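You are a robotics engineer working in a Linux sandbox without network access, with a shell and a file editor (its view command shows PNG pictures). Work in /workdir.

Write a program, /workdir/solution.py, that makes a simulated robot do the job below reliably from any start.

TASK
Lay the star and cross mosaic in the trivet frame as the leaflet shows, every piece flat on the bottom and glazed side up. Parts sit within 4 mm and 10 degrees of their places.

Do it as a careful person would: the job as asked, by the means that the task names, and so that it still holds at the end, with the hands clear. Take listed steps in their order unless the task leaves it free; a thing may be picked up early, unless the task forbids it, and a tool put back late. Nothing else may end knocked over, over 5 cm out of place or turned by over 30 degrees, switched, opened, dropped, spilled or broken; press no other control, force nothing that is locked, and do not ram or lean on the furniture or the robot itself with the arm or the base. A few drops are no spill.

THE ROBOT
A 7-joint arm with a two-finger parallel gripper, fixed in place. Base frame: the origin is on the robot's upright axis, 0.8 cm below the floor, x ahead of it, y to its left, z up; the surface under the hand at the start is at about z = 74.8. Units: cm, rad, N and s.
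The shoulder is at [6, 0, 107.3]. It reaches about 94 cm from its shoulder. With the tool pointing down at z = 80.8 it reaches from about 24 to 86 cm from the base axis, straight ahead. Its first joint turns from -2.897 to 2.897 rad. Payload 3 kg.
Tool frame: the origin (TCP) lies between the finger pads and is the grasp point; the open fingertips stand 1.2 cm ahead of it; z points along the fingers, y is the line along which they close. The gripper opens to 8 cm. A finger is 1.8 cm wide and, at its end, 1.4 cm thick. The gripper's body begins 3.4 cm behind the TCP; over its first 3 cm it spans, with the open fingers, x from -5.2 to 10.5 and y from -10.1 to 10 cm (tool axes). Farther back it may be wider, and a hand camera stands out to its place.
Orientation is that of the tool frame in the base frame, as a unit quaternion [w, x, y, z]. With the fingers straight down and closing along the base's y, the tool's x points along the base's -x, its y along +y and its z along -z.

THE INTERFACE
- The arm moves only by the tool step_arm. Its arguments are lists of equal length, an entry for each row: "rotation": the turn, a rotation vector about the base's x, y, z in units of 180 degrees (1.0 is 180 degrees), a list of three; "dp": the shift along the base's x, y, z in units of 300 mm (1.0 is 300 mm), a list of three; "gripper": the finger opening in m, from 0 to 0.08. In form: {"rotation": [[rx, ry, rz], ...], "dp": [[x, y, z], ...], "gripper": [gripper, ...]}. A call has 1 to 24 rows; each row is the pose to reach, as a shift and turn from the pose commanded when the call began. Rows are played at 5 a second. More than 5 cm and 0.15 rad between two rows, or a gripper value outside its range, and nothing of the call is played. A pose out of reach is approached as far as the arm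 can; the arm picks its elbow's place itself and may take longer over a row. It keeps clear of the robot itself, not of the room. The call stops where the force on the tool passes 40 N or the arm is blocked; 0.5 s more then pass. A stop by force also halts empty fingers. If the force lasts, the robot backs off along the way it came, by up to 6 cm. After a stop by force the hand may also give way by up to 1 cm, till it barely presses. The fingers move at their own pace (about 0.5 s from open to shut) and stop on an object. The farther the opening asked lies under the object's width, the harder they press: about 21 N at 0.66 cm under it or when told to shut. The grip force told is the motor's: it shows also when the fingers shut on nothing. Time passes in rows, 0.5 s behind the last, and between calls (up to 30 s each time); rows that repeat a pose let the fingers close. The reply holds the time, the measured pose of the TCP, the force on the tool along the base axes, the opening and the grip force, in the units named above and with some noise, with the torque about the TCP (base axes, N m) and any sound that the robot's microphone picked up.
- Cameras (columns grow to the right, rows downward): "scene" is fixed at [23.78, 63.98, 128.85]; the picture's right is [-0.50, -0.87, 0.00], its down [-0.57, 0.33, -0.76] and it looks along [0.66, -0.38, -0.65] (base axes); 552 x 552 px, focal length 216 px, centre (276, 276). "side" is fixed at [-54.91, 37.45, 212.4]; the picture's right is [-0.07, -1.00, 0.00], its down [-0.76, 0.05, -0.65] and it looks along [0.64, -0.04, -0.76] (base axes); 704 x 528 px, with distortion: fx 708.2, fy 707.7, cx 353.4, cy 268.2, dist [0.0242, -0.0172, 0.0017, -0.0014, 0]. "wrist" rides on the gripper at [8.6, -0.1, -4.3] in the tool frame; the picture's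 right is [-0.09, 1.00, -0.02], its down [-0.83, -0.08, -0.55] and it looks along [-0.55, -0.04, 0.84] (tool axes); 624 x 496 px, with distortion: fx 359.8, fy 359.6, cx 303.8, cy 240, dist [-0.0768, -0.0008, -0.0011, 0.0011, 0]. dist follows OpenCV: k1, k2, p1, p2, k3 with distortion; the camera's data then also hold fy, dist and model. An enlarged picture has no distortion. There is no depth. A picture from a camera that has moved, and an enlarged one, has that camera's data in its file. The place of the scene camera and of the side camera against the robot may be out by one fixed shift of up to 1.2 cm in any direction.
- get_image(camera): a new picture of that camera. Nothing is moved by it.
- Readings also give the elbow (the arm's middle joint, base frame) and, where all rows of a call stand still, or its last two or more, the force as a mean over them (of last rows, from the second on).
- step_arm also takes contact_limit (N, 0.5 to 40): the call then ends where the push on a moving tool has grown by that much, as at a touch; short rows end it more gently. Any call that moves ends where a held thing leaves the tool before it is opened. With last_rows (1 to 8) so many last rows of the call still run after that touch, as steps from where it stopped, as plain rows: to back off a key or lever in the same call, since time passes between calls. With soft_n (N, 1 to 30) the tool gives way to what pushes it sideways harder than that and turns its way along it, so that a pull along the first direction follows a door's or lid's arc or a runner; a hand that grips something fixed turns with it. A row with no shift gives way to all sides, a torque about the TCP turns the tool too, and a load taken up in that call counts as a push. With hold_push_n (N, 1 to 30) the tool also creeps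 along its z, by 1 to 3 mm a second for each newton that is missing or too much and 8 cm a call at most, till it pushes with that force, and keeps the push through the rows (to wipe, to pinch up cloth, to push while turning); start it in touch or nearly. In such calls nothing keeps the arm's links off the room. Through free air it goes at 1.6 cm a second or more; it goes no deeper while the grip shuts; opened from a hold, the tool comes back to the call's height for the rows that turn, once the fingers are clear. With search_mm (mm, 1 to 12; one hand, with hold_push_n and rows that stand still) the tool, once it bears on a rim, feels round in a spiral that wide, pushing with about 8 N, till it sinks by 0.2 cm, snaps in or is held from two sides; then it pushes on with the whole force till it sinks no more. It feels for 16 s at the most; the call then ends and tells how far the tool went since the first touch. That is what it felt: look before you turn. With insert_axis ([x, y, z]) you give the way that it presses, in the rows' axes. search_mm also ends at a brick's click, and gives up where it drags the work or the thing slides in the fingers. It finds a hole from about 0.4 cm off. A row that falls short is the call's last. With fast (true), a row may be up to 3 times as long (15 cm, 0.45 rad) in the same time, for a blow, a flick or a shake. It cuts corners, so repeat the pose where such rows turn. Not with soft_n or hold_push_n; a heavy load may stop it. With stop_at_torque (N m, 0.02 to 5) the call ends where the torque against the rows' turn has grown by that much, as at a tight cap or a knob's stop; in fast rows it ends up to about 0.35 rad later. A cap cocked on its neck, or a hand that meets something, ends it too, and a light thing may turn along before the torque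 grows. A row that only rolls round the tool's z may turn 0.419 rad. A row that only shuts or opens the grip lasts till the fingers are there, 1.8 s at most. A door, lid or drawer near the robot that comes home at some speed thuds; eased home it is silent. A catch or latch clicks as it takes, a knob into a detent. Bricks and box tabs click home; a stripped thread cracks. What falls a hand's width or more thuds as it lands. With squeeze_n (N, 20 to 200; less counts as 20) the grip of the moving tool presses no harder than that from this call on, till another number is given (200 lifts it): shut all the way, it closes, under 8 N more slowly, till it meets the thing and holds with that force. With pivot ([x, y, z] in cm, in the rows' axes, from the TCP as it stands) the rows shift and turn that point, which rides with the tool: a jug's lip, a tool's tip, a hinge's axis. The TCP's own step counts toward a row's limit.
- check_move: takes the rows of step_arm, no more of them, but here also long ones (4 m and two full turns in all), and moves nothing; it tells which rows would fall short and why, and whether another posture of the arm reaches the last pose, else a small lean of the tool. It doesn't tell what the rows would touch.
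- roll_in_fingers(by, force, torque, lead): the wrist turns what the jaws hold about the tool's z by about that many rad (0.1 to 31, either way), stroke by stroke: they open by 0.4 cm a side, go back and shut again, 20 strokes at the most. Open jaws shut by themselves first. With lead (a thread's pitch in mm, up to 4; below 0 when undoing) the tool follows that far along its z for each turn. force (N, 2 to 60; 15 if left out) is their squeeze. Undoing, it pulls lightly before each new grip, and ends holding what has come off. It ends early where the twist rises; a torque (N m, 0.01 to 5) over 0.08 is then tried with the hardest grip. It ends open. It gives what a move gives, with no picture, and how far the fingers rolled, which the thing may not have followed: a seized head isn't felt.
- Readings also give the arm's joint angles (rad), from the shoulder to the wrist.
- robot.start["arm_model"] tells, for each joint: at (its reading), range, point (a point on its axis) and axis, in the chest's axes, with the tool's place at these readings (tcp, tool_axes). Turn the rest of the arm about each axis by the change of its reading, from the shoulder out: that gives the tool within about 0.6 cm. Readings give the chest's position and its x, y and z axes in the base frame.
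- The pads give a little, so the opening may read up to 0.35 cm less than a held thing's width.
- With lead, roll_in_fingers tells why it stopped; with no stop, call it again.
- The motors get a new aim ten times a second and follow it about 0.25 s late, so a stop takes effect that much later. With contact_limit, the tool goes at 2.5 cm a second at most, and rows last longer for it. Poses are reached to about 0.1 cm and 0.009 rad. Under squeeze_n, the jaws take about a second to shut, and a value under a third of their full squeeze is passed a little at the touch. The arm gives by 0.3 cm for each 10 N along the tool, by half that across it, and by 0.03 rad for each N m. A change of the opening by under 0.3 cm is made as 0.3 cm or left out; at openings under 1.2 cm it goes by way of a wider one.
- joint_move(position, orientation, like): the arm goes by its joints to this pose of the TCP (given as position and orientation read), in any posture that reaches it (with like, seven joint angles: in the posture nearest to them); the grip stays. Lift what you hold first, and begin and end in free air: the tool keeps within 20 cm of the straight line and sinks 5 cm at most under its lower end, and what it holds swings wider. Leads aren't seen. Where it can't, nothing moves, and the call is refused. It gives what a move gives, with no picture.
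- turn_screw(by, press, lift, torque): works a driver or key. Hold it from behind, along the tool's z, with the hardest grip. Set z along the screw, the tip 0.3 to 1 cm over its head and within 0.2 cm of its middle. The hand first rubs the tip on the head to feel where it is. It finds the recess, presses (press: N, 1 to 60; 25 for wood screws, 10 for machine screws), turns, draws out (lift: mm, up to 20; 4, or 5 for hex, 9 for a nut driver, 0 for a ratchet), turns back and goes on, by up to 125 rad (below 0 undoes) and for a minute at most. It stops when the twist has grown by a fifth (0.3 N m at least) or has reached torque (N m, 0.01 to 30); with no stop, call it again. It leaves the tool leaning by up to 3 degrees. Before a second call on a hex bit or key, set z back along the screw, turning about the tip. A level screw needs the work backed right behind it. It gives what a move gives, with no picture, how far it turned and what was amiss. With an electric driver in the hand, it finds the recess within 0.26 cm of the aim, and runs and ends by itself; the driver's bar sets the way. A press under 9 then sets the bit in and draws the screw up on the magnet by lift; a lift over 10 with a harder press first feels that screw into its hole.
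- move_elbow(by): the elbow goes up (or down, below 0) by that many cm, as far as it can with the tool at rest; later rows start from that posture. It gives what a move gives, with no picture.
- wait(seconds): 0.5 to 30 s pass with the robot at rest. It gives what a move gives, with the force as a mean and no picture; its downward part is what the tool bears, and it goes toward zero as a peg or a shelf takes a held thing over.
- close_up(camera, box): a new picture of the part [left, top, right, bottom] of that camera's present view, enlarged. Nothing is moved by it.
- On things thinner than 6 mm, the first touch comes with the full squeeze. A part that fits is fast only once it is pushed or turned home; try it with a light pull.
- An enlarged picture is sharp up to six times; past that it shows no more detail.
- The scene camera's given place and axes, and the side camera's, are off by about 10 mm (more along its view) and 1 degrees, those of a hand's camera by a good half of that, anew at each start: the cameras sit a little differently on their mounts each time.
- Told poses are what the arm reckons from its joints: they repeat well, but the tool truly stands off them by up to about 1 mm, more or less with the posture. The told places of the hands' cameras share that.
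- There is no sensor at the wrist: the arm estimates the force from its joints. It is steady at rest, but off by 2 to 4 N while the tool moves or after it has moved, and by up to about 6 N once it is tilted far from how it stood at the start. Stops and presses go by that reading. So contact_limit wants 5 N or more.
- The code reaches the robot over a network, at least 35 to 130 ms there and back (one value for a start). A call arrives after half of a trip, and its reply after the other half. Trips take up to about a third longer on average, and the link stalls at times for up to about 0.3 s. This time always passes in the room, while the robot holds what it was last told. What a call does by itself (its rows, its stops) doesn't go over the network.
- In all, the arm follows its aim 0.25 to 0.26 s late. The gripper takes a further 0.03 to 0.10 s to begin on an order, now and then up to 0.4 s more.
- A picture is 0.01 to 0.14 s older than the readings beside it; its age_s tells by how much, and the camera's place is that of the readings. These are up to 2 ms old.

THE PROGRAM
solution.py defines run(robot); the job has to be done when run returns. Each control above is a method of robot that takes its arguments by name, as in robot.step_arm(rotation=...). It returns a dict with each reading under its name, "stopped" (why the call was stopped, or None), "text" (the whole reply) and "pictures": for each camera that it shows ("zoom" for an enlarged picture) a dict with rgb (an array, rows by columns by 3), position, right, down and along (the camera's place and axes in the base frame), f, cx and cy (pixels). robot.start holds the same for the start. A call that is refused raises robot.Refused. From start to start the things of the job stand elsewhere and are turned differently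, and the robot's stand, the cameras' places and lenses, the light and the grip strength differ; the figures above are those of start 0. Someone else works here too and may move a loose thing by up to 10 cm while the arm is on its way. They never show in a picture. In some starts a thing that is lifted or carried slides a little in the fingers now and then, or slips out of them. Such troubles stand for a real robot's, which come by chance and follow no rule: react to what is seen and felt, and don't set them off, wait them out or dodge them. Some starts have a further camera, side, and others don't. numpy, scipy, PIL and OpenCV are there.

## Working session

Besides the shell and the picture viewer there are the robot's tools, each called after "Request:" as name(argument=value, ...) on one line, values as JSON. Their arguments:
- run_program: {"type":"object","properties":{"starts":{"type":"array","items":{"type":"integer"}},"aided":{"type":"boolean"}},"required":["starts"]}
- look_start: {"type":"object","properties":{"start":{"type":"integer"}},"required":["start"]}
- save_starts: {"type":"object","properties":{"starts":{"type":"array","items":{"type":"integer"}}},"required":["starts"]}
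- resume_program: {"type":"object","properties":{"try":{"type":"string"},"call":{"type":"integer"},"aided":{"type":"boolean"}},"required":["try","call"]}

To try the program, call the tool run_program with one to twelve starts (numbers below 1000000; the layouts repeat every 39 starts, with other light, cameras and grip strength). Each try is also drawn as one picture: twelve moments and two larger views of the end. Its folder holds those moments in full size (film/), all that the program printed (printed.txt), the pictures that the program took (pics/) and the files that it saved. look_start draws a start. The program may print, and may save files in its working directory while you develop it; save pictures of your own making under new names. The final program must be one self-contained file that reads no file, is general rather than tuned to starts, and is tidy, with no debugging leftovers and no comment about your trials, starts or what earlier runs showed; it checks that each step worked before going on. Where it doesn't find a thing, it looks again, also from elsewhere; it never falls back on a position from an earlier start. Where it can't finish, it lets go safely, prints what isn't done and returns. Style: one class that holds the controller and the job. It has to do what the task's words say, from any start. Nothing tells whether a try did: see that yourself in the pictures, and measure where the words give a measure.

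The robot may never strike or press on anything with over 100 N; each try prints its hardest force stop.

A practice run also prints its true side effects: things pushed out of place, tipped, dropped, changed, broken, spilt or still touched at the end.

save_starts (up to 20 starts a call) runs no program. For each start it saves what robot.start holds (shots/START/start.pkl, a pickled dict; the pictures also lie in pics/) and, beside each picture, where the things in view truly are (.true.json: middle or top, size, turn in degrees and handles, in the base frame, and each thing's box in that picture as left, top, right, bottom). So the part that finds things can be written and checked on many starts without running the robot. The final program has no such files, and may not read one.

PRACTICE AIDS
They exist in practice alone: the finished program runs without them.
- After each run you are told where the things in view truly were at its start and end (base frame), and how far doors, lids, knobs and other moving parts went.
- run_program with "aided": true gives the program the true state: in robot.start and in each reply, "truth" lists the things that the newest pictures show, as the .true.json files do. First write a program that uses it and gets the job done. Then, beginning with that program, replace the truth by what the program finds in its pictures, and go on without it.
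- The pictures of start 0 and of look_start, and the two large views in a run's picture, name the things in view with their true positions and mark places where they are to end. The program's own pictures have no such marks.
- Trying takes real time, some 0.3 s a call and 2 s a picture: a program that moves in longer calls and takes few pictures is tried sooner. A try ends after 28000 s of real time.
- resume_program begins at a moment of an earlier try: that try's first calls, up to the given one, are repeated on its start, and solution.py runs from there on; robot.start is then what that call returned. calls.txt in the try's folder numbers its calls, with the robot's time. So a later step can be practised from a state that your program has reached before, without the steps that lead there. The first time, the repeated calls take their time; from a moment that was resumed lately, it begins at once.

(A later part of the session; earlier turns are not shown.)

```bash
cd /workdir && ls dev dev/parts && wc -l dev/parts/* && cat dev/mk.sh dev/edit.py
```

```text
dev:
a.png
b.png
base.py
brief.sh
cal111.py
cal2.py
cal3.py
cal4.py
cal5.py
cal6.py
caldata.pkl
caldata.py
caleval.py
calib.pkl
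colours.py
edit.py
ends.py
ends035.txt
flip.sh
flow.sh
inject.py
inject_flip.py
insp.pkl
insp.py
kick.py
leaf.py
leaf_ref.png
lib.py
m.png
m108.png
m2.png
m_scene_0.jpg
m_scene_12.jpg
m_scene_24.jpg
m_scene_36.jpg
m_side_0.jpg
m_side_12.jpg
m_side_24.jpg
m_side_36.jpg
m_wrist_0.jpg
m_wrist_12.jpg
m_wrist_24.jpg
m_wrist_36.jpg
mk.sh
mkinsp.py
mont.py
old
parts
pattern.py
r1.pkl
r2.pkl
res.py
rows.pkl
sheet.py
show.py
slides.py
slides2.py
sum.py
sum2.py
t1.py
t10.py
t11.py
t12.py
t13.py
t14.py
t15.py
t16.py
t17.py
t18.py
t19.py
t2.py
t20.py
t21.py
t22.py
t23.py
t24.py
t25.py
t26.py
t27.py
t28.py
t29.py
t3.py
t30.py
t31.py
t4.py
t5.py
t6.py
t7.py
t8.py
t9.py
x_flip.py

dev/parts:
a_geometry.py
b_vision.py
c_things.py
d_hand.py
e_job.py
z_debug.py
  143 dev/parts/a_geometry.py
  212 dev/parts/b_vision.py
  190 dev/parts/c_things.py
  126 dev/parts/d_hand.py
  959 dev/parts/e_job.py
   99 dev/parts/z_debug.py
 1729 total
#!/bin/bash
cd /workdir/dev
if [ "$1" = final ]; then cat parts/[a-y]_*.py > ../solution.py; else cat parts/[a-z]_*.py > ../solution.py; fi
python -m py_compile ../solution.py && wc -l ../solution.py
import re
def swap_method(path, name, new, indent='    '):
    s=open(path).read()
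    m=re.search(r'^%sdef %s\(.*?(?=^%s(def |# ---|@)|^\S|\Z)'%(indent,name,indent), s, re.S|re.M) if indent else re.search(r'^def %s\(.*?\n(?=^\S|\Z)'%name, s, re.S|re.M)
    assert m, name
    old=m.group(0); tail=old[len(old.rstrip('\n')):]
    open(path,'w').write(s[:m.start()]+(new.strip('\n')+tail if new.strip() else '')+s[m.end():])
def sub(path, old, new):
    s=open(path).read(); assert s.count(old)==1,(s.count(old),old); open(path,'w').write(s.replace(old,new))
J='/workdir/dev/parts/e_job.py'; Z='/workdir/dev/parts/z_debug.py'; C='/workdir/dev/parts/c_things.py'; B='/workdir/dev/parts/b_vision.py'; D='/workdir/dev/parts/d_hand.py'; A='/workdir/dev/parts/a_geometry.py'
```

```bash
cd /workdir && cat dev/parts/e_job.py | head -480
```

```text
# ---------------------------------------------------------------------------- the job
CARRY = 3.3     # height of a carried piece over the table, in the kit's measure
SNUG = 0.2      # a laid piece is slid home if a corner of it is farther off than this
ALLOWED = 0.4   # how far off its place the task allows a piece to be
PRESS = 0.12    # aiming this far under a piece's top presses the fingertips on it with some 4 N


class MosaicJob:
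    """Holds the robot, what it has seen so far, and the steps of the job."""

    def __init__(self, robot):
        self.robot = robot
        self.reading = robot.start
        self.commanded = read_pose(robot.start)
        self.stance = stance_of(self.commanded)
        self.opening = 0.0
        self.mishaps = np.zeros((0, 6))     # stances at which something went wrong
        self.mount = np.linalg.inv(self.commanded) @ camera_pose(robot.start['pictures']['wrist'])
        self.correction = np.eye(4)
        self.table = SHOULDER[2] - 33       # a first guess: the height of the robot's own plate
        self.size = 1.0
        self.frame = self.wood = None
        self.leaflet = None
        self.grid = plane_grid(SHOULDER, 110, 0.5)
        self.bare = self.uncluttered = self.margin = None
        self.standing = np.zeros((0, 3))
        self.loose = []
        self.toppled = []                   # spots at which a piece on its side was pushed
        self.slots = []
        self.held = None

    # ------------------------------------------------------------------ moving
    def play(self, stances, **options):
        """Play stances as rows. False if the arm was stopped or fell short."""
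        for first in range(0, len(stances), 20):
            poses = [tool_pose(stance) for stance in stances[first:first + 20]]
            self.reading = self.robot.step_arm(
                rotation=[(Rotation.from_matrix(p[:3, :3] @ self.commanded[:3, :3].T).as_rotvec() / np.pi).tolist()
                          for p in poses],
                dp=[((p[:3, 3] - self.commanded[:3, 3]) / 30).tolist() for p in poses],
                gripper=[self.opening / 100] * len(poses), **options)
            if self.reading['stopped'] or any('out of reach' in key for key in self.reading):
                self.commanded = read_pose(self.reading)
                self.stance = stance_of(self.commanded)
                return False
            self.commanded = poses[-1]
        self.stance = np.array(stances[-1])
        return True

    @staticmethod
    def between(start, goal, step):
        way = goal - start
        rows = int(max(np.linalg.norm(way[:3]) / step, np.linalg.norm(way[3:]) / 0.115)) + 1
        return list(np.linspace(start, goal, rows + 1)[1:])

    def glide(self, goal, step=3.5, **options):
        return self.play(self.between(self.stance, goal, step), **options)

    def feel_to(self, goal, step):
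        """Move slowly and stop at a touch. True if nothing was touched."""
        return self.glide(goal, step, contact_limit=6)

    def set_fingers(self, opening):
        self.opening = float(np.clip(opening, 0, 8))
        self.play([self.stance] * 2)
        return self.reading['finger_gap']

    def settle(self):
        """Let the arm come to rest, and keep the reckoned pose from drifting off the measured one."""
        self.reading = self.robot.wait(seconds=0.5)
        off = np.linalg.inv(self.commanded) @ read_pose(self.reading)
        self.commanded = self.commanded @ offset_pose(
            0.25 * np.r_[off[:3, 3], Rotation.from_matrix(off[:3, :3]).as_rotvec()])

    def note_mishap(self, stance):
        self.mishaps = np.vstack([self.mishaps, stance])

    def risk(self, stance):
        """A cost for a stance that is hard to reach, has failed before or is near what stands on the table."""
        near = self.standing[np.linalg.norm(self.standing[:, :2] - stance[:2], axis=1) < 28]
        unlike = np.linalg.norm((self.mishaps - stance) / [3, 3, 20, 0.3, 0.15, 0.15], axis=1)
        return strain(stance) + crowding(room(HAND, stance, near), 2.5, 0.6) + 4 * np.exp(-unlike ** 2).sum() ** 2

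    def on_map(self, values, points):
        """Values that are given on the grid of the table, at some points."""
        return sample(values.astype(np.float32, copy=False), (np.asarray(points)[..., :2] - self.grid[0, 0]) / 0.5)

    def inland(self, points):
        """How far points lie within the table's edges."""
        return self.on_map(self.margin, points)

    def way_to(self, goal):
        """The stances of a free way to a goal. A held piece stays low and over the table."""
        start = self.stance
        higher = max(start[2], goal[2])
        levels = [higher, higher + 5] if self.held else self.table + np.array([9, 14, 21, 35])
        spots = [start[:2], goal[:2], (start[:2] + goal[:2]) / 2]
        spots += [round_shoulder(radius, azimuth(spot)) for spot in spots for radius in (70, 62, 54, 46)]
        unavoidable = max(self.risk(start), self.risk(goal))
        best = None
        for z, spot in itertools.product(levels, [None] + spots):
            turn = [] if spot is None else [np.r_[spot, z, start[3:]], np.r_[spot, z, goal[3:]]]
            way = [start, np.r_[start[:2], z, start[3:]], *turn, np.r_[goal[:2], z, goal[3:]], goal]
            if spot is None and not self.held:
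                way = [start, raised(start, max(z - start[2], 0)), raised(goal, max(z - goal[2], 0)), goal]
            cost = (np.linalg.norm(np.diff(way, axis=0)[:, :3], axis=1).sum() / 20 + 0.3 * len(turn)
                    + (z - higher if self.held else 0))
            if best and cost >= best[0]:
                continue
            rows = [row for a, b in itertools.pairwise(way) for row in self.between(a, b, 2.0)]
            cost += max(max(map(self.risk, rows)) - unavoidable, 0)
            if self.held:
                cost += 2 * max(min(6, *self.inland([start, goal])) - self.inland(rows).min(), 0)
            if not best or cost < best[0]:
                best = cost, way
        return [stance for last, stance in itertools.pairwise(best[1]) if np.abs(stance - last).max() > 1e-3]

    def travel(self, goal):
        """Go to a stance through free air. False if the arm didn't get there."""
        joints = self.reading['joint angles']
        if abs(joints[2]) > 1.5 or abs(joints[4]) > 2.1:
            self.unwind()
        return all(map(self.swing, self.way_to(goal)))

    def unwind(self):
        """Undo a flip of the shoulder or the wrist: go up, by the joints, into the arm's usual posture."""
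        angle, yaw = azimuth(self.stance), self.stance[3]
        for up in (10, 22):
            pose = tool_pose(np.r_[round_shoulder(42, angle), self.stance[2] + up, yaw, 0, 0])
            with contextlib.suppress(self.robot.Refused):
                self.robot.joint_move(position=pose[:3, 3].tolist(), like=[angle, 0, 0, 2.4, 0, 0.7, angle - yaw],
                                      orientation=np.roll(Rotation.from_matrix(pose[:3, :3]).as_quat(), 1).tolist())
                self.commanded, self.stance = pose, stance_of(pose)
                self.settle()
                return

    def swing(self, goal):
        """Go straight through free air, and bring the elbow back up whenever it has sunk aside."""
        rows = self.between(self.stance, goal, 2.0 if self.held else 4.0)
        for stretch in np.array_split(rows, len(rows) // 15 + 1):
            arrived = self.play(stretch)
            if self.reading['stopped']:
                return False
            wrist = carried(self.commanded, [0, 0, -FLANGE])
            if not arrived or abs(turned(self.reading['elbow'][:2] - SHOULDER[:2], -azimuth(wrist))[1]) > 7:
                self.reading = self.robot.move_elbow(by=20)
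            if not arrived and not self.glide(stretch[-1], 2.0):
                self.note_mishap(stretch[-1])
                return False
        return True

    # ------------------------------------------------------------------ looking
    def snap(self):
        self.settle()
        return self.view_of(self.robot.get_image(camera='wrist')['pictures']['wrist'])

    def zoom(self, points):
        """A view from the resting hand's camera, enlarged round some points."""
        whole = make_view(self.robot.start['pictures']['wrist'], self.correction)
        whole.pose = read_pose(self.reading) @ self.mount @ self.correction
        pixels, extent = project(whole, points), np.array(whole.hidden.shape[::-1])
        half = extent / 2 * np.clip((np.ptp(pixels, axis=0) / extent).max() + 0.1, 0.2, 1)
        middle = np.clip((pixels.min(axis=0) + pixels.max(axis=0)) / 2, half, extent - half)
        box = np.r_[middle - half, middle + half].round().astype(int).tolist()
        return self.view_of(self.robot.close_up(camera='wrist', box=box)['pictures']['zoom'])

    def view_of(self, picture):
        view = make_view(picture, self.correction)
        view.tool, view.gap = view.told @ np.linalg.inv(self.mount), self.reading['finger_gap']
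        return self.corrected(view)

    def corrected(self, view):
        view.pose = view.told @ self.correction
        view.hidden[:] = 0
        paint_fingers(view, view.tool, view.gap, 0.6 if self.held else FINGERTIP)
        return view

    def aimed(self, point, yaw, lean, distance):
        """The stance from which a point shows halfway between the picture's top and the fingertips."""
        camera, picture = self.mount @ self.correction, self.robot.start['pictures']['wrist']
        _, down, ahead = carried(np.linalg.inv(camera), [FINGER_HALF_WIDTH, 0, FINGERTIP])
        angle = (np.arctan2(down, ahead) - np.arctan2(picture['cy'], picture['f'])) / 2
        return stance_with(carried(camera, [0, *turned([0, distance], -angle)]), point, [yaw, lean, 0])

    def overlook(self, angle, radius, lean):
        self.opening = 0.0
        self.travel(np.r_[round_shoulder(radius, angle), self.table + 35, angle, lean, 0])
        return self.snap()

    def look_at(self, point, distance, unlike=None):
        """View a point as steeply as the arm can, but from well aside of another view if one is given."""
        def cost(stance):
            eye = (tool_pose(stance) @ self.mount)[:3, 3]
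            alike = max(0.5 * distance - np.linalg.norm(eye - unlike.pose[:3, 3]), 0) if unlike else 0
            return self.risk(stance) + 10 * stance[4] + abs(stance[3] - self.stance[3]) + 2 * alike

        self.opening = 0.0
        self.travel(min((self.aimed(point, self.stance[3] + turn * DEG, lean * DEG, distance)
                         for turn in range(-300, 301, 30) for lean in (-36, -26, -16, -6, 4)), key=cost))
        return self.snap()

    def table_colour(self, view, spot):
        """The colour that the bare table has in a view, near a spot."""
        cells = self.grid[::3, ::3][self.bare[::3, ::3]]
        pixels = project(view, at_height(cells[np.argsort(np.linalg.norm(cells - spot, axis=1))[:300]], self.table))
        pixels = pixels[in_sight(view.hidden, pixels)][:150]
        return np.median(sample(view.colours, pixels) if len(pixels) else view.colours[::9, ::9].reshape(-1, 3), axis=0)

    # ------------------------------------------------------------------ getting to know the table
    def find_frame(self):
        """Look round from above until the frame shows."""
        first = azimuth(self.stance)
        toward_front = -1 if first > 30 * DEG else 1
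        angles = [first + toward_front * turn * DEG for turn in (0, 25, 50, 75, -25, 100, -50, 125, -75, 150)]
        for radius, angle in itertools.product((60, 48), [a for a in angles if abs(a) < 125 * DEG]):
            view = self.overlook(angle, radius, -17 * DEG)
            for pose in match_outline(view, 'frame', np.r_[round_shoulder(radius, angle), self.table + RIM], 45,
                                      sized(np.arange(0.86, 1.17, 0.05)), 0.4, 0.66):
                self.frame, self.size = pose, pose[2, 2]
                return
        raise RuntimeError('the trivet frame was not found')

    def read_leaflet(self):
        """Find the leaflet and list the slots in the order of its steps. Gives the view of it."""
        for turn in (0, -12, 12, -30, 30, -50, 50):
            view = self.overlook(azimuth(self.frame[:3, 3]) + turn * DEG, 52, 28 * DEG)
            self.leaflet, likeness = find_leaflet(view, self.table)
            stars, steps = read_stars(view, self.leaflet, self.table)
            if (likeness > 0.68 and set(steps) == {'blue star', 'yellow star'}
                    and all(list(stars.values()).count(name) == 2 for name in steps)):
                break
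        else:
            raise RuntimeError('the leaflet could not be read')
        quarters = np.arange(4) * 90 * DEG
        places = [('corner', turned([-PITCH, -PITCH], yaw), yaw) for yaw in quarters]
        places += [('edge', turned([0, -PITCH], yaw), yaw) for yaw in quarters]
        places += [(name, np.multiply(quarter, PITCH / 2), 0)
                   for name in steps for quarter in stars if stars[quarter] == name]
        places += [('cross', (0, 0), 0)]
        self.slots = [SimpleNamespace(name=name, kind=name.split()[-1], place=level_pose(*spot, FLOOR, yaw),
                                      lies=None, slid=0) for name, spot, yaw in places]
        self.standing = self.leaflet_points()
        return view

    def leaflet_points(self):
        spots = np.dstack(np.meshgrid(np.linspace(0, SHEET[0], 31), np.linspace(0, SHEET[1], 22))).reshape(-1, 2)
        return on_sheet(self.leaflet, self.table, spots) + at_height(turned([0, -0.5], self.leaflet[2]), 0)

    def sight_frame(self, turn, lean, distance):
        """A view of the empty frame with the pixels of its corners; None if it doesn't show."""
        centre = self.frame[:3, 3] + [0, 0, RIM]
        stances = [self.aimed(centre, azimuth(centre) + turn * DEG, tilt * DEG, distance + more)
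                   for more in (0, 4, 8) for tilt in (lean, 0, -30)]
        self.travel(min(stances, key=lambda stance: max(self.risk(stance), 0.5)))
        view = self.snap()
        matches = match_outline(view, 'frame', centre, 26, sized(self.size * np.arange(0.88, 1.16, 0.03)), 0.3, 0.45)
        fits = [fit_pose([sight_of(view, 'frame')], pose, (1, 1, 1, 0.03, 0.03, 0.1), (0.7, 0.5, 0.3, 0.2, 0.2))
                for pose in [self.frame, *matches[:2]]]
        pose, seen, agree = max(fits, key=lambda fit: fit[2])
        view.corners = project(view, ring_of('frame', pose, RIM))
        return view if seen > 0.55 and agree > 0.8 else None

    def calibrate(self, aside, farther):
        """Measure the camera's mount, the kit's size and the table's height on the empty frame."""
        views = [self.sight_frame(turn + aside, lean, distance + farther)
                 for turn, lean, distance in ((-85, 0, 21), (-20, -25, 29), (160, -20, 21), (100, 0, 24))]
        views = [view for view in views if view]
        if len(views) < 3 or not self.fit_mount(views, self.table, 1.5):
            return False
        table = self.touch_floor() - FLOOR * self.size
        last = self.sight_frame(40 + aside, 0, 15 + farther) or self.sight_frame(70 + aside, -15, 19 + farther)
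        return abs(table - self.table) < 0.6 and bool(last) and self.fit_mount(views + [last], table, 0.002)

    def fit_mount(self, views, table, doubt):
        """Make the views of the frame agree, with the table's height known to within doubt."""
        spread = np.array([0.5, 0.5, 0.7, 0.01, 0.01, 0.01, 2, 2, doubt, 0.1, 0.1])
        guess = np.r_[np.zeros(6), self.frame[:2, 3], table, yaw_of(self.frame), self.size]

        def misses(scaled):
            numbers = guess + scaled * spread
            corners = ring_of('frame', level_pose(*numbers[6:]), RIM)
            return np.array([to_pixels(view, carried(np.linalg.inv(view.told @ offset_pose(numbers)), corners))
                             - view.corners for view in views])

        best = least_squares(lambda scaled: np.r_[misses(scaled).ravel(), 0.5 * scaled], np.zeros(len(guess))).x
        if np.abs(misses(best)).mean(axis=(1, 2)).max() > 1.2:
            return False
        found = guess + best * spread
        self.correction, self.frame = offset_pose(found), level_pose(*found[6:])
        self.table, self.size = found[8], found[10]
        floor = carried(self.frame, at_height(plane_grid((0, 0), 5, 1), FLOOR))
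        colours = [sample(view.colours, project(self.corrected(view), floor)) for view in views]
        self.wood = np.median(colours, axis=(0, 1, 2))
        return True

    def touch_floor(self):
        """The height of the frame's bottom, felt with the shut fingers."""
        point = carried(self.frame, [0, 0, FLOOR]) + [0, 0, FINGERTIP]
        touch = min((np.r_[point, azimuth(point) + turn * DEG, 0, 0] for turn in (40, 10, 70, -20)), key=self.risk)
        if not self.travel(raised(touch, 4)):
            return np.inf
        if self.feel_to(raised(touch, 0.7), 0.3):
            self.feel_to(raised(touch, -0.9), 0.06)
        height = self.reading['position'][2] - FINGERTIP
        self.glide(raised(touch, 8))
        return height

    def sweep(self, radius, lean, turns):
        """Views from above along an arc round the robot, each with the point of the table under it."""
        for turn in turns:
            angle = azimuth(self.frame[:3, 3]) + turn * DEG
            yield self.overlook(angle, radius, lean * DEG), np.r_[round_shoulder(radius, angle), self.table]

    def survey(self):
        """Map the table round the frame: the loose pieces, and what else stands there."""
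        views = [*self.sweep(48, -30, (-22, 12, 46)), *self.sweep(64, -19, (56, 32, 8, -16, -40))]
        self.bare, top = map_table([view for view, _ in views], self.grid, self.table, self.frame)
        self.margin = 0.5 * ndimage.distance_transform_edt(top).astype(np.float32)
        for view, centre in views:
            self.notice(view, centre, 36)
        other = top & ~self.bare
        other[other] = cKDTree(np.vstack([self.lying(), self.leaflet_points()])[:, :2]).query(self.grid[other])[0] > 3
        self.uncluttered = top & ~other
        labels, _ = ndimage.label(ndimage.binary_opening(other, np.ones((4, 4))))
        large = (np.bincount(labels.ravel()) * 0.5 ** 2 > 60)[labels]
        rim = (labels > 0) & ~ndimage.binary_erosion(labels > 0)
        self.standing = np.vstack([self.leaflet_points()]
                                  + [at_height(self.grid[rim & large][::3], self.table + z) for z in (2, 6, 10)])

    def prepare(self):
        self.find_frame()
        leaflet_view = self.read_leaflet()
        for aside, farther in ((0, 0), (15, 1), (-15, 2), (25, 4), (-25, 6)):
            if self.calibrate(aside, farther):
                break
            self.find_frame()
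        else:
            raise RuntimeError('the views of the frame do not agree')
        self.leaflet, _ = find_leaflet(self.corrected(leaflet_view), self.table)
        for _ in range(3):
            before = self.frame
            self.standing = self.leaflet_points()
            self.survey()
            self.view_frame()
            if apart('frame', self.frame, before) < 1:
                break

    # ------------------------------------------------------------------ keeping track of things
    def laid(self, without=None):
        return [(slot.kind, self.frame @ slot.lies) for slot in self.slots
                if slot.lies is not None and slot is not without]

    def empty_slots(self, name=None):
        return [slot for slot in self.slots if slot.lies is None and name in (None, slot.name)]

    def pieces(self, without=None):
        return self.laid(without) + [(piece.kind, piece.pose) for piece in self.loose if piece is not without]

    def lying(self, without=None, near=None):
        """Points on top of the frame and the pieces, but for one piece or slot."""
        things = [('frame', self.frame), *self.pieces(without)]
        points = np.vstack([carried(pose, top_of(kind)) for kind, pose in things])
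        return points if near is None else points[np.linalg.norm(points[:, :2] - near[:2], axis=1) < 15]

    def on_table(self, piece):
        return np.abs(ring_of(piece.kind, piece.pose)[:, 2] - self.table).max() < 0.3

    def astray(self, piece):
        return piece.up != 'glaze' or not self.on_table(piece)

    def forget(self, piece):
        self.loose = [other for other in self.loose if other is not piece]

    def replace(self, olds, piece):
        """Put a newly seen piece in the place of older sightings, keeping the surest name."""
        for old in olds:
            self.forget(old)
            if old.kind == piece.kind and old.vivid > piece.vivid:
                piece.name, piece.vivid = old.name, old.vivid
        self.loose.append(piece)

    def under_leaflet(self, points):
        across, behind = np.moveaxis(turned(points[..., :2] - self.leaflet[:2], -self.leaflet[2]), -1, 0)
        return (behind > -0.5) & (np.abs(across) < self.leaflet[3] / 2 + behind / 2)

    def printed(self, piece):
        """Whether what looks like a piece is a part of the leaflet."""
        return self.under_leaflet(ring_of(piece.kind, piece.pose)).any()

    def notice(self, view, centre, half):
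        """Add the loose pieces that a view shows flat on the table round a point of it."""
        taken = [('frame', self.frame)] + [(piece.kind, piece.pose) for piece in self.loose if self.astray(piece)]
        for kind in COUNT:
            for piece in find_pieces(view, kind, np.r_[centre[:2], self.table], half, self.size, self.table_colour):
                seen = kind, piece.pose
                if not self.printed(piece) and not any(overlap(seen, thing) for thing in taken):
                    self.replace([old for old in self.loose if overlap(seen, (old.kind, old.pose))], piece)
                    taken.append(seen)

    def bedded(self, kind, pose):
        """A pose that is nearly flat on what lies under it, made quite so."""
        foot = ring_of(kind, pose)
        lying = self.lying(near=foot[0])
        bed = lying[depth_in(foot, lying) > 0.1, 2].max(initial=self.table)
        if np.abs(foot[:, 2] - bed).max() > 0.55:
            return pose
        return level_pose(*carried(pose, [0, 0, THICK])[:2], bed, yaw_of(pose), self.size)

    def missing(self, kind):
        return sum(other == kind for other, _ in self.pieces()) < COUNT[kind]

    def notice_tumbled(self, views, kind, centre):
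        """Add the missing pieces of a kind that two views show round a point, however they lie."""
        self.loose = [piece for piece in self.loose if piece.kind != kind or not self.astray(piece)
                      or np.linalg.norm(piece.pose[:2, 3] - centre[:2]) > 9]
        for piece in find_tumbled(views, kind, np.r_[centre[:2], self.table + 2.2 * self.size], 12, self.size,
                                  self.table_colour(views[0], centre[:2])):
            known = any(np.linalg.norm(middle_of(kind, piece.pose) - middle_of(*thing)) < 0.9
                        for thing in self.pieces() if thing[0] == kind)
            if (self.missing(kind) and not known and not self.printed(piece)
                    and -0.4 < ring_of(kind, piece.pose)[:, 2].min() - self.table < 2.6):
                piece.pose = self.bedded(kind, piece.pose)
                self.loose.append(piece)
        if self.missing(kind) and SYMMETRY[kind] == 1:
            self.notice_overturned(views, kind, centre)

    def notice_overturned(self, views, kind, centre):
        """Add a small piece that shows only bare clay on the table: upside down or, failing that, on its side."""
        grid = plane_grid(centre, 14, 0.15)
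        allowed = (cKDTree(self.lying()[:, :2]).query(grid)[0] > 0.55) & (self.on_map(self.uncluttered, grid) > 0.5)
        grounds = [self.table_colour(view, centre[:2]) for view in views]
        patch = find_clay(views, grounds, grid, self.table + THICK, allowed & ~self.under_leaflet(grid))
        if patch is None:
            return
        middle = np.r_[patch.mean(axis=0), self.table + THICK * self.size]
        sights = [sight_of(view, kind, [('frame', self.frame)], up='foot') for view in views]
        fits = [fit_pose(sights, pose, SLIDING, (0.3, 0.2, 0.15))
                for pose in match_outline(views[0], kind, middle, 6, sized([self.size]), 0.14, 0.3)
                if np.linalg.norm(middle_of(kind, pose) - middle) < 1.5]
        pose, seen, agree = max(fits, key=lambda fit: fit[2], default=(None, 0, 0))
        piece = loose_piece(kind, pose, up='foot' if seen > 0.4 and agree > 0.58 else 'wall')
        if piece.up == 'wall':
            yaw = np.angle((((patch - middle[:2]) @ [1, 1j]) ** 2).sum()) / 2
            piece.pose = (level_pose(*middle[:2], self.table, yaw, self.size) @ offset_pose([0, 0, 0, 90 * DEG, 0, 0])
                          @ level_pose(-1.5 * MIDDLE[kind][0], -JOINT, -THICK / 2, 0))
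        if piece.up == 'foot' or sum(np.linalg.norm(spot - middle[:2]) < 1 for spot in self.toppled) < 2:
            self.loose.append(piece)

    def locate_frame(self, view, covers=()):
        """Fit the frame in a view, wherever near its last place it now is. False if its place isn't sure."""
        def fit(frame):
            laid = [(kind, frame @ np.linalg.inv(self.frame) @ pose) for kind, pose in self.laid()]
            return fit_pose([sight_of(view, 'frame', [*covers, *laid])], frame, (0.5, 0.5, 0.03, 0, 0, 0.05),
                            (0.45, 0.25, 0.15, 0.1))

        frame, seen, agree = fit(self.frame)
        best = agree if seen > 0.08 else 0
        if best < 0.88:
            matches = match_outline(view, 'frame', carried(frame, [0, 0, RIM]), 30, sized([self.size]), 0.25, 0.4)
            for match in matches[:3]:
                match, seen, agree = fit(match)
                if seen > 0.35 and agree > best + 0.1 and abs(wrapped(yaw_of(match) - yaw_of(frame))) < 45 * DEG:
                    frame, best = match, agree
        if best > 0.65:
            self.frame = frame
            return True
        pieces = [fit_pose([sight_of(view, kind, covers, walls=False)], pose, 0.05 * np.array(SLIDING), (0.1, 0.1))
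                  for kind, pose in self.laid()]
        return sum(seen for _, seen, agree in pieces if agree > 0.75) > 1.1

    def view_frame(self):
        """A steep view of the whole frame, which is found anew if it was moved."""
        view = None
        for distance in (25, 36, 36, 40):
            before = self.frame
            view = self.look_at(carried(before, [0, 0, RIM]), distance, unlike=view)
            if self.locate_frame(view):
                if distance > 25 or apart('frame', self.frame, before) > 3:
                    view = self.look_at(carried(self.frame, [0, 0, RIM]), 25)
                    self.locate_frame(view)
```

```bash
cd /workdir && cat dev/caleval.py
```

```text
exec(open('/workdir/dev/lib.py').read())
R=pickle.load(open('/workdir/dev/caldata.pkl','rb'))
def fit(r,views,px=0.5,st=0,sr=0,tilt=0,doubt=0.002,pri=(0.5,0.5,0.7,0.01,0.01,0.01)):
    n=len(views); fr=r['frame']
    spread=np.r_[pri,2,2,doubt,0.1,0.1,tilt,tilt,np.tile([st]*3+[sr]*3,n)]
    guess=np.r_[np.zeros(6),fr[:2,3],r['table'],yaw_of(fr),r['size'],np.zeros(2+6*n)]
    act=spread>0
    def full(sc): x=guess.copy(); x[act]+=sc*spread[act]; return x
    def misses(sc):
        x=full(sc); c=ring_of('frame',level_pose(*x[6:11])@offset_pose([0,0,0,x[11],x[12],0]),RIM); C=offset_pose(x)
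        return np.array([to_pixels(v,carried(np.linalg.inv(v.told@offset_pose(x[13+6*k:])@C),c))-v.corners for k,v in enumerate(views)])
    b=least_squares(lambda s:np.r_[misses(s).ravel()/px,s],np.zeros(act.sum()),max_nfev=6).x; x=full(b)
    return offset_pose(x),level_pose(*x[6:11]),x,np.abs(misses(b)).mean(axis=(1,2))
def score(r,C,F):
    out=[]
    for v in [v for v in r['views'] if not v.cal and not v.moved]:
        e=v.edges; W=np.linalg.inv(v.told@C)@F; ok=e.weights>0.5
        def m(d): return (((to_pixels(v,carried(W@level_pose(d[0],d[1],0,d[2]),e.points))-e.targets)*e.normals).sum(1)/e.per_cm)[ok]
        base=(((to_pixels(v,carried(v.incam,e.points))-e.targets)*e.normals).sum(1)/e.per_cm)[ok]
        d=np.zeros(3)
        for _ in range(2):
            m0=m(d); Jm=np.column_stack([(m(d+k)-m0)/1e-4 for k in 1e-4*np.eye(3)]); d=d-np.linalg.lstsq(Jm,m0-base,rcond=None)[0]
        out.append((*d,np.sqrt(((m(d)-base)**2).mean())))
    out=np.array(out).reshape(-1,4); t=r['truth']
    if len(out)<5: return [np.nan]*4+[wrapped(yaw_of(F)-t['yaw']*DEG)/DEG,100*(F[2,2]-t['size'][1]/22.4)]
    return [10*np.sqrt((out[:,:2]**2).sum(1).mean()),10*np.sqrt((out[:,:2]**2).sum(1).max()),10*out[:,3].mean(),10*out[:,3].max(),wrapped(yaw_of(F)-t['yaw']*DEG)/DEG,100*(F[2,2]-t['size'][1]/22.4)]
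def variant(kw):
    res=[]
    for r in R:
        k=dict(kw); allv=k.pop('all',0)
        V=[v for v in r['views'] if v.cal]+([v for v in r['views'] if not v.cal and not v.moved and v.seen>0.5][-allv:] if allv else [])
        C,F,x,m=fit(r,V,**k); res.append(np.r_[score(r,C,F),m.max(),x[11:13]/DEG,x[:3],x[3:6]/DEG])
    return np.array(res)
def show(kw,a): print(kw,'\n   rms',np.sqrt(np.nanmean(a**2,0)).round(2),'\n   max',np.nanmax(np.abs(a),0).round(2),'\n   111',a[-1].round(2),flush=True)
if __name__=='__main__' and sys.argv[0].endswith('caleval.py'):
    from multiprocessing import Pool
    K=eval(sys.argv[1]); print('        scatter max | resid max | yaw size% | px tiltx tilty | mount')
    for kw,a in zip(K,Pool(2).imap(variant,K)): show(kw,a)
```

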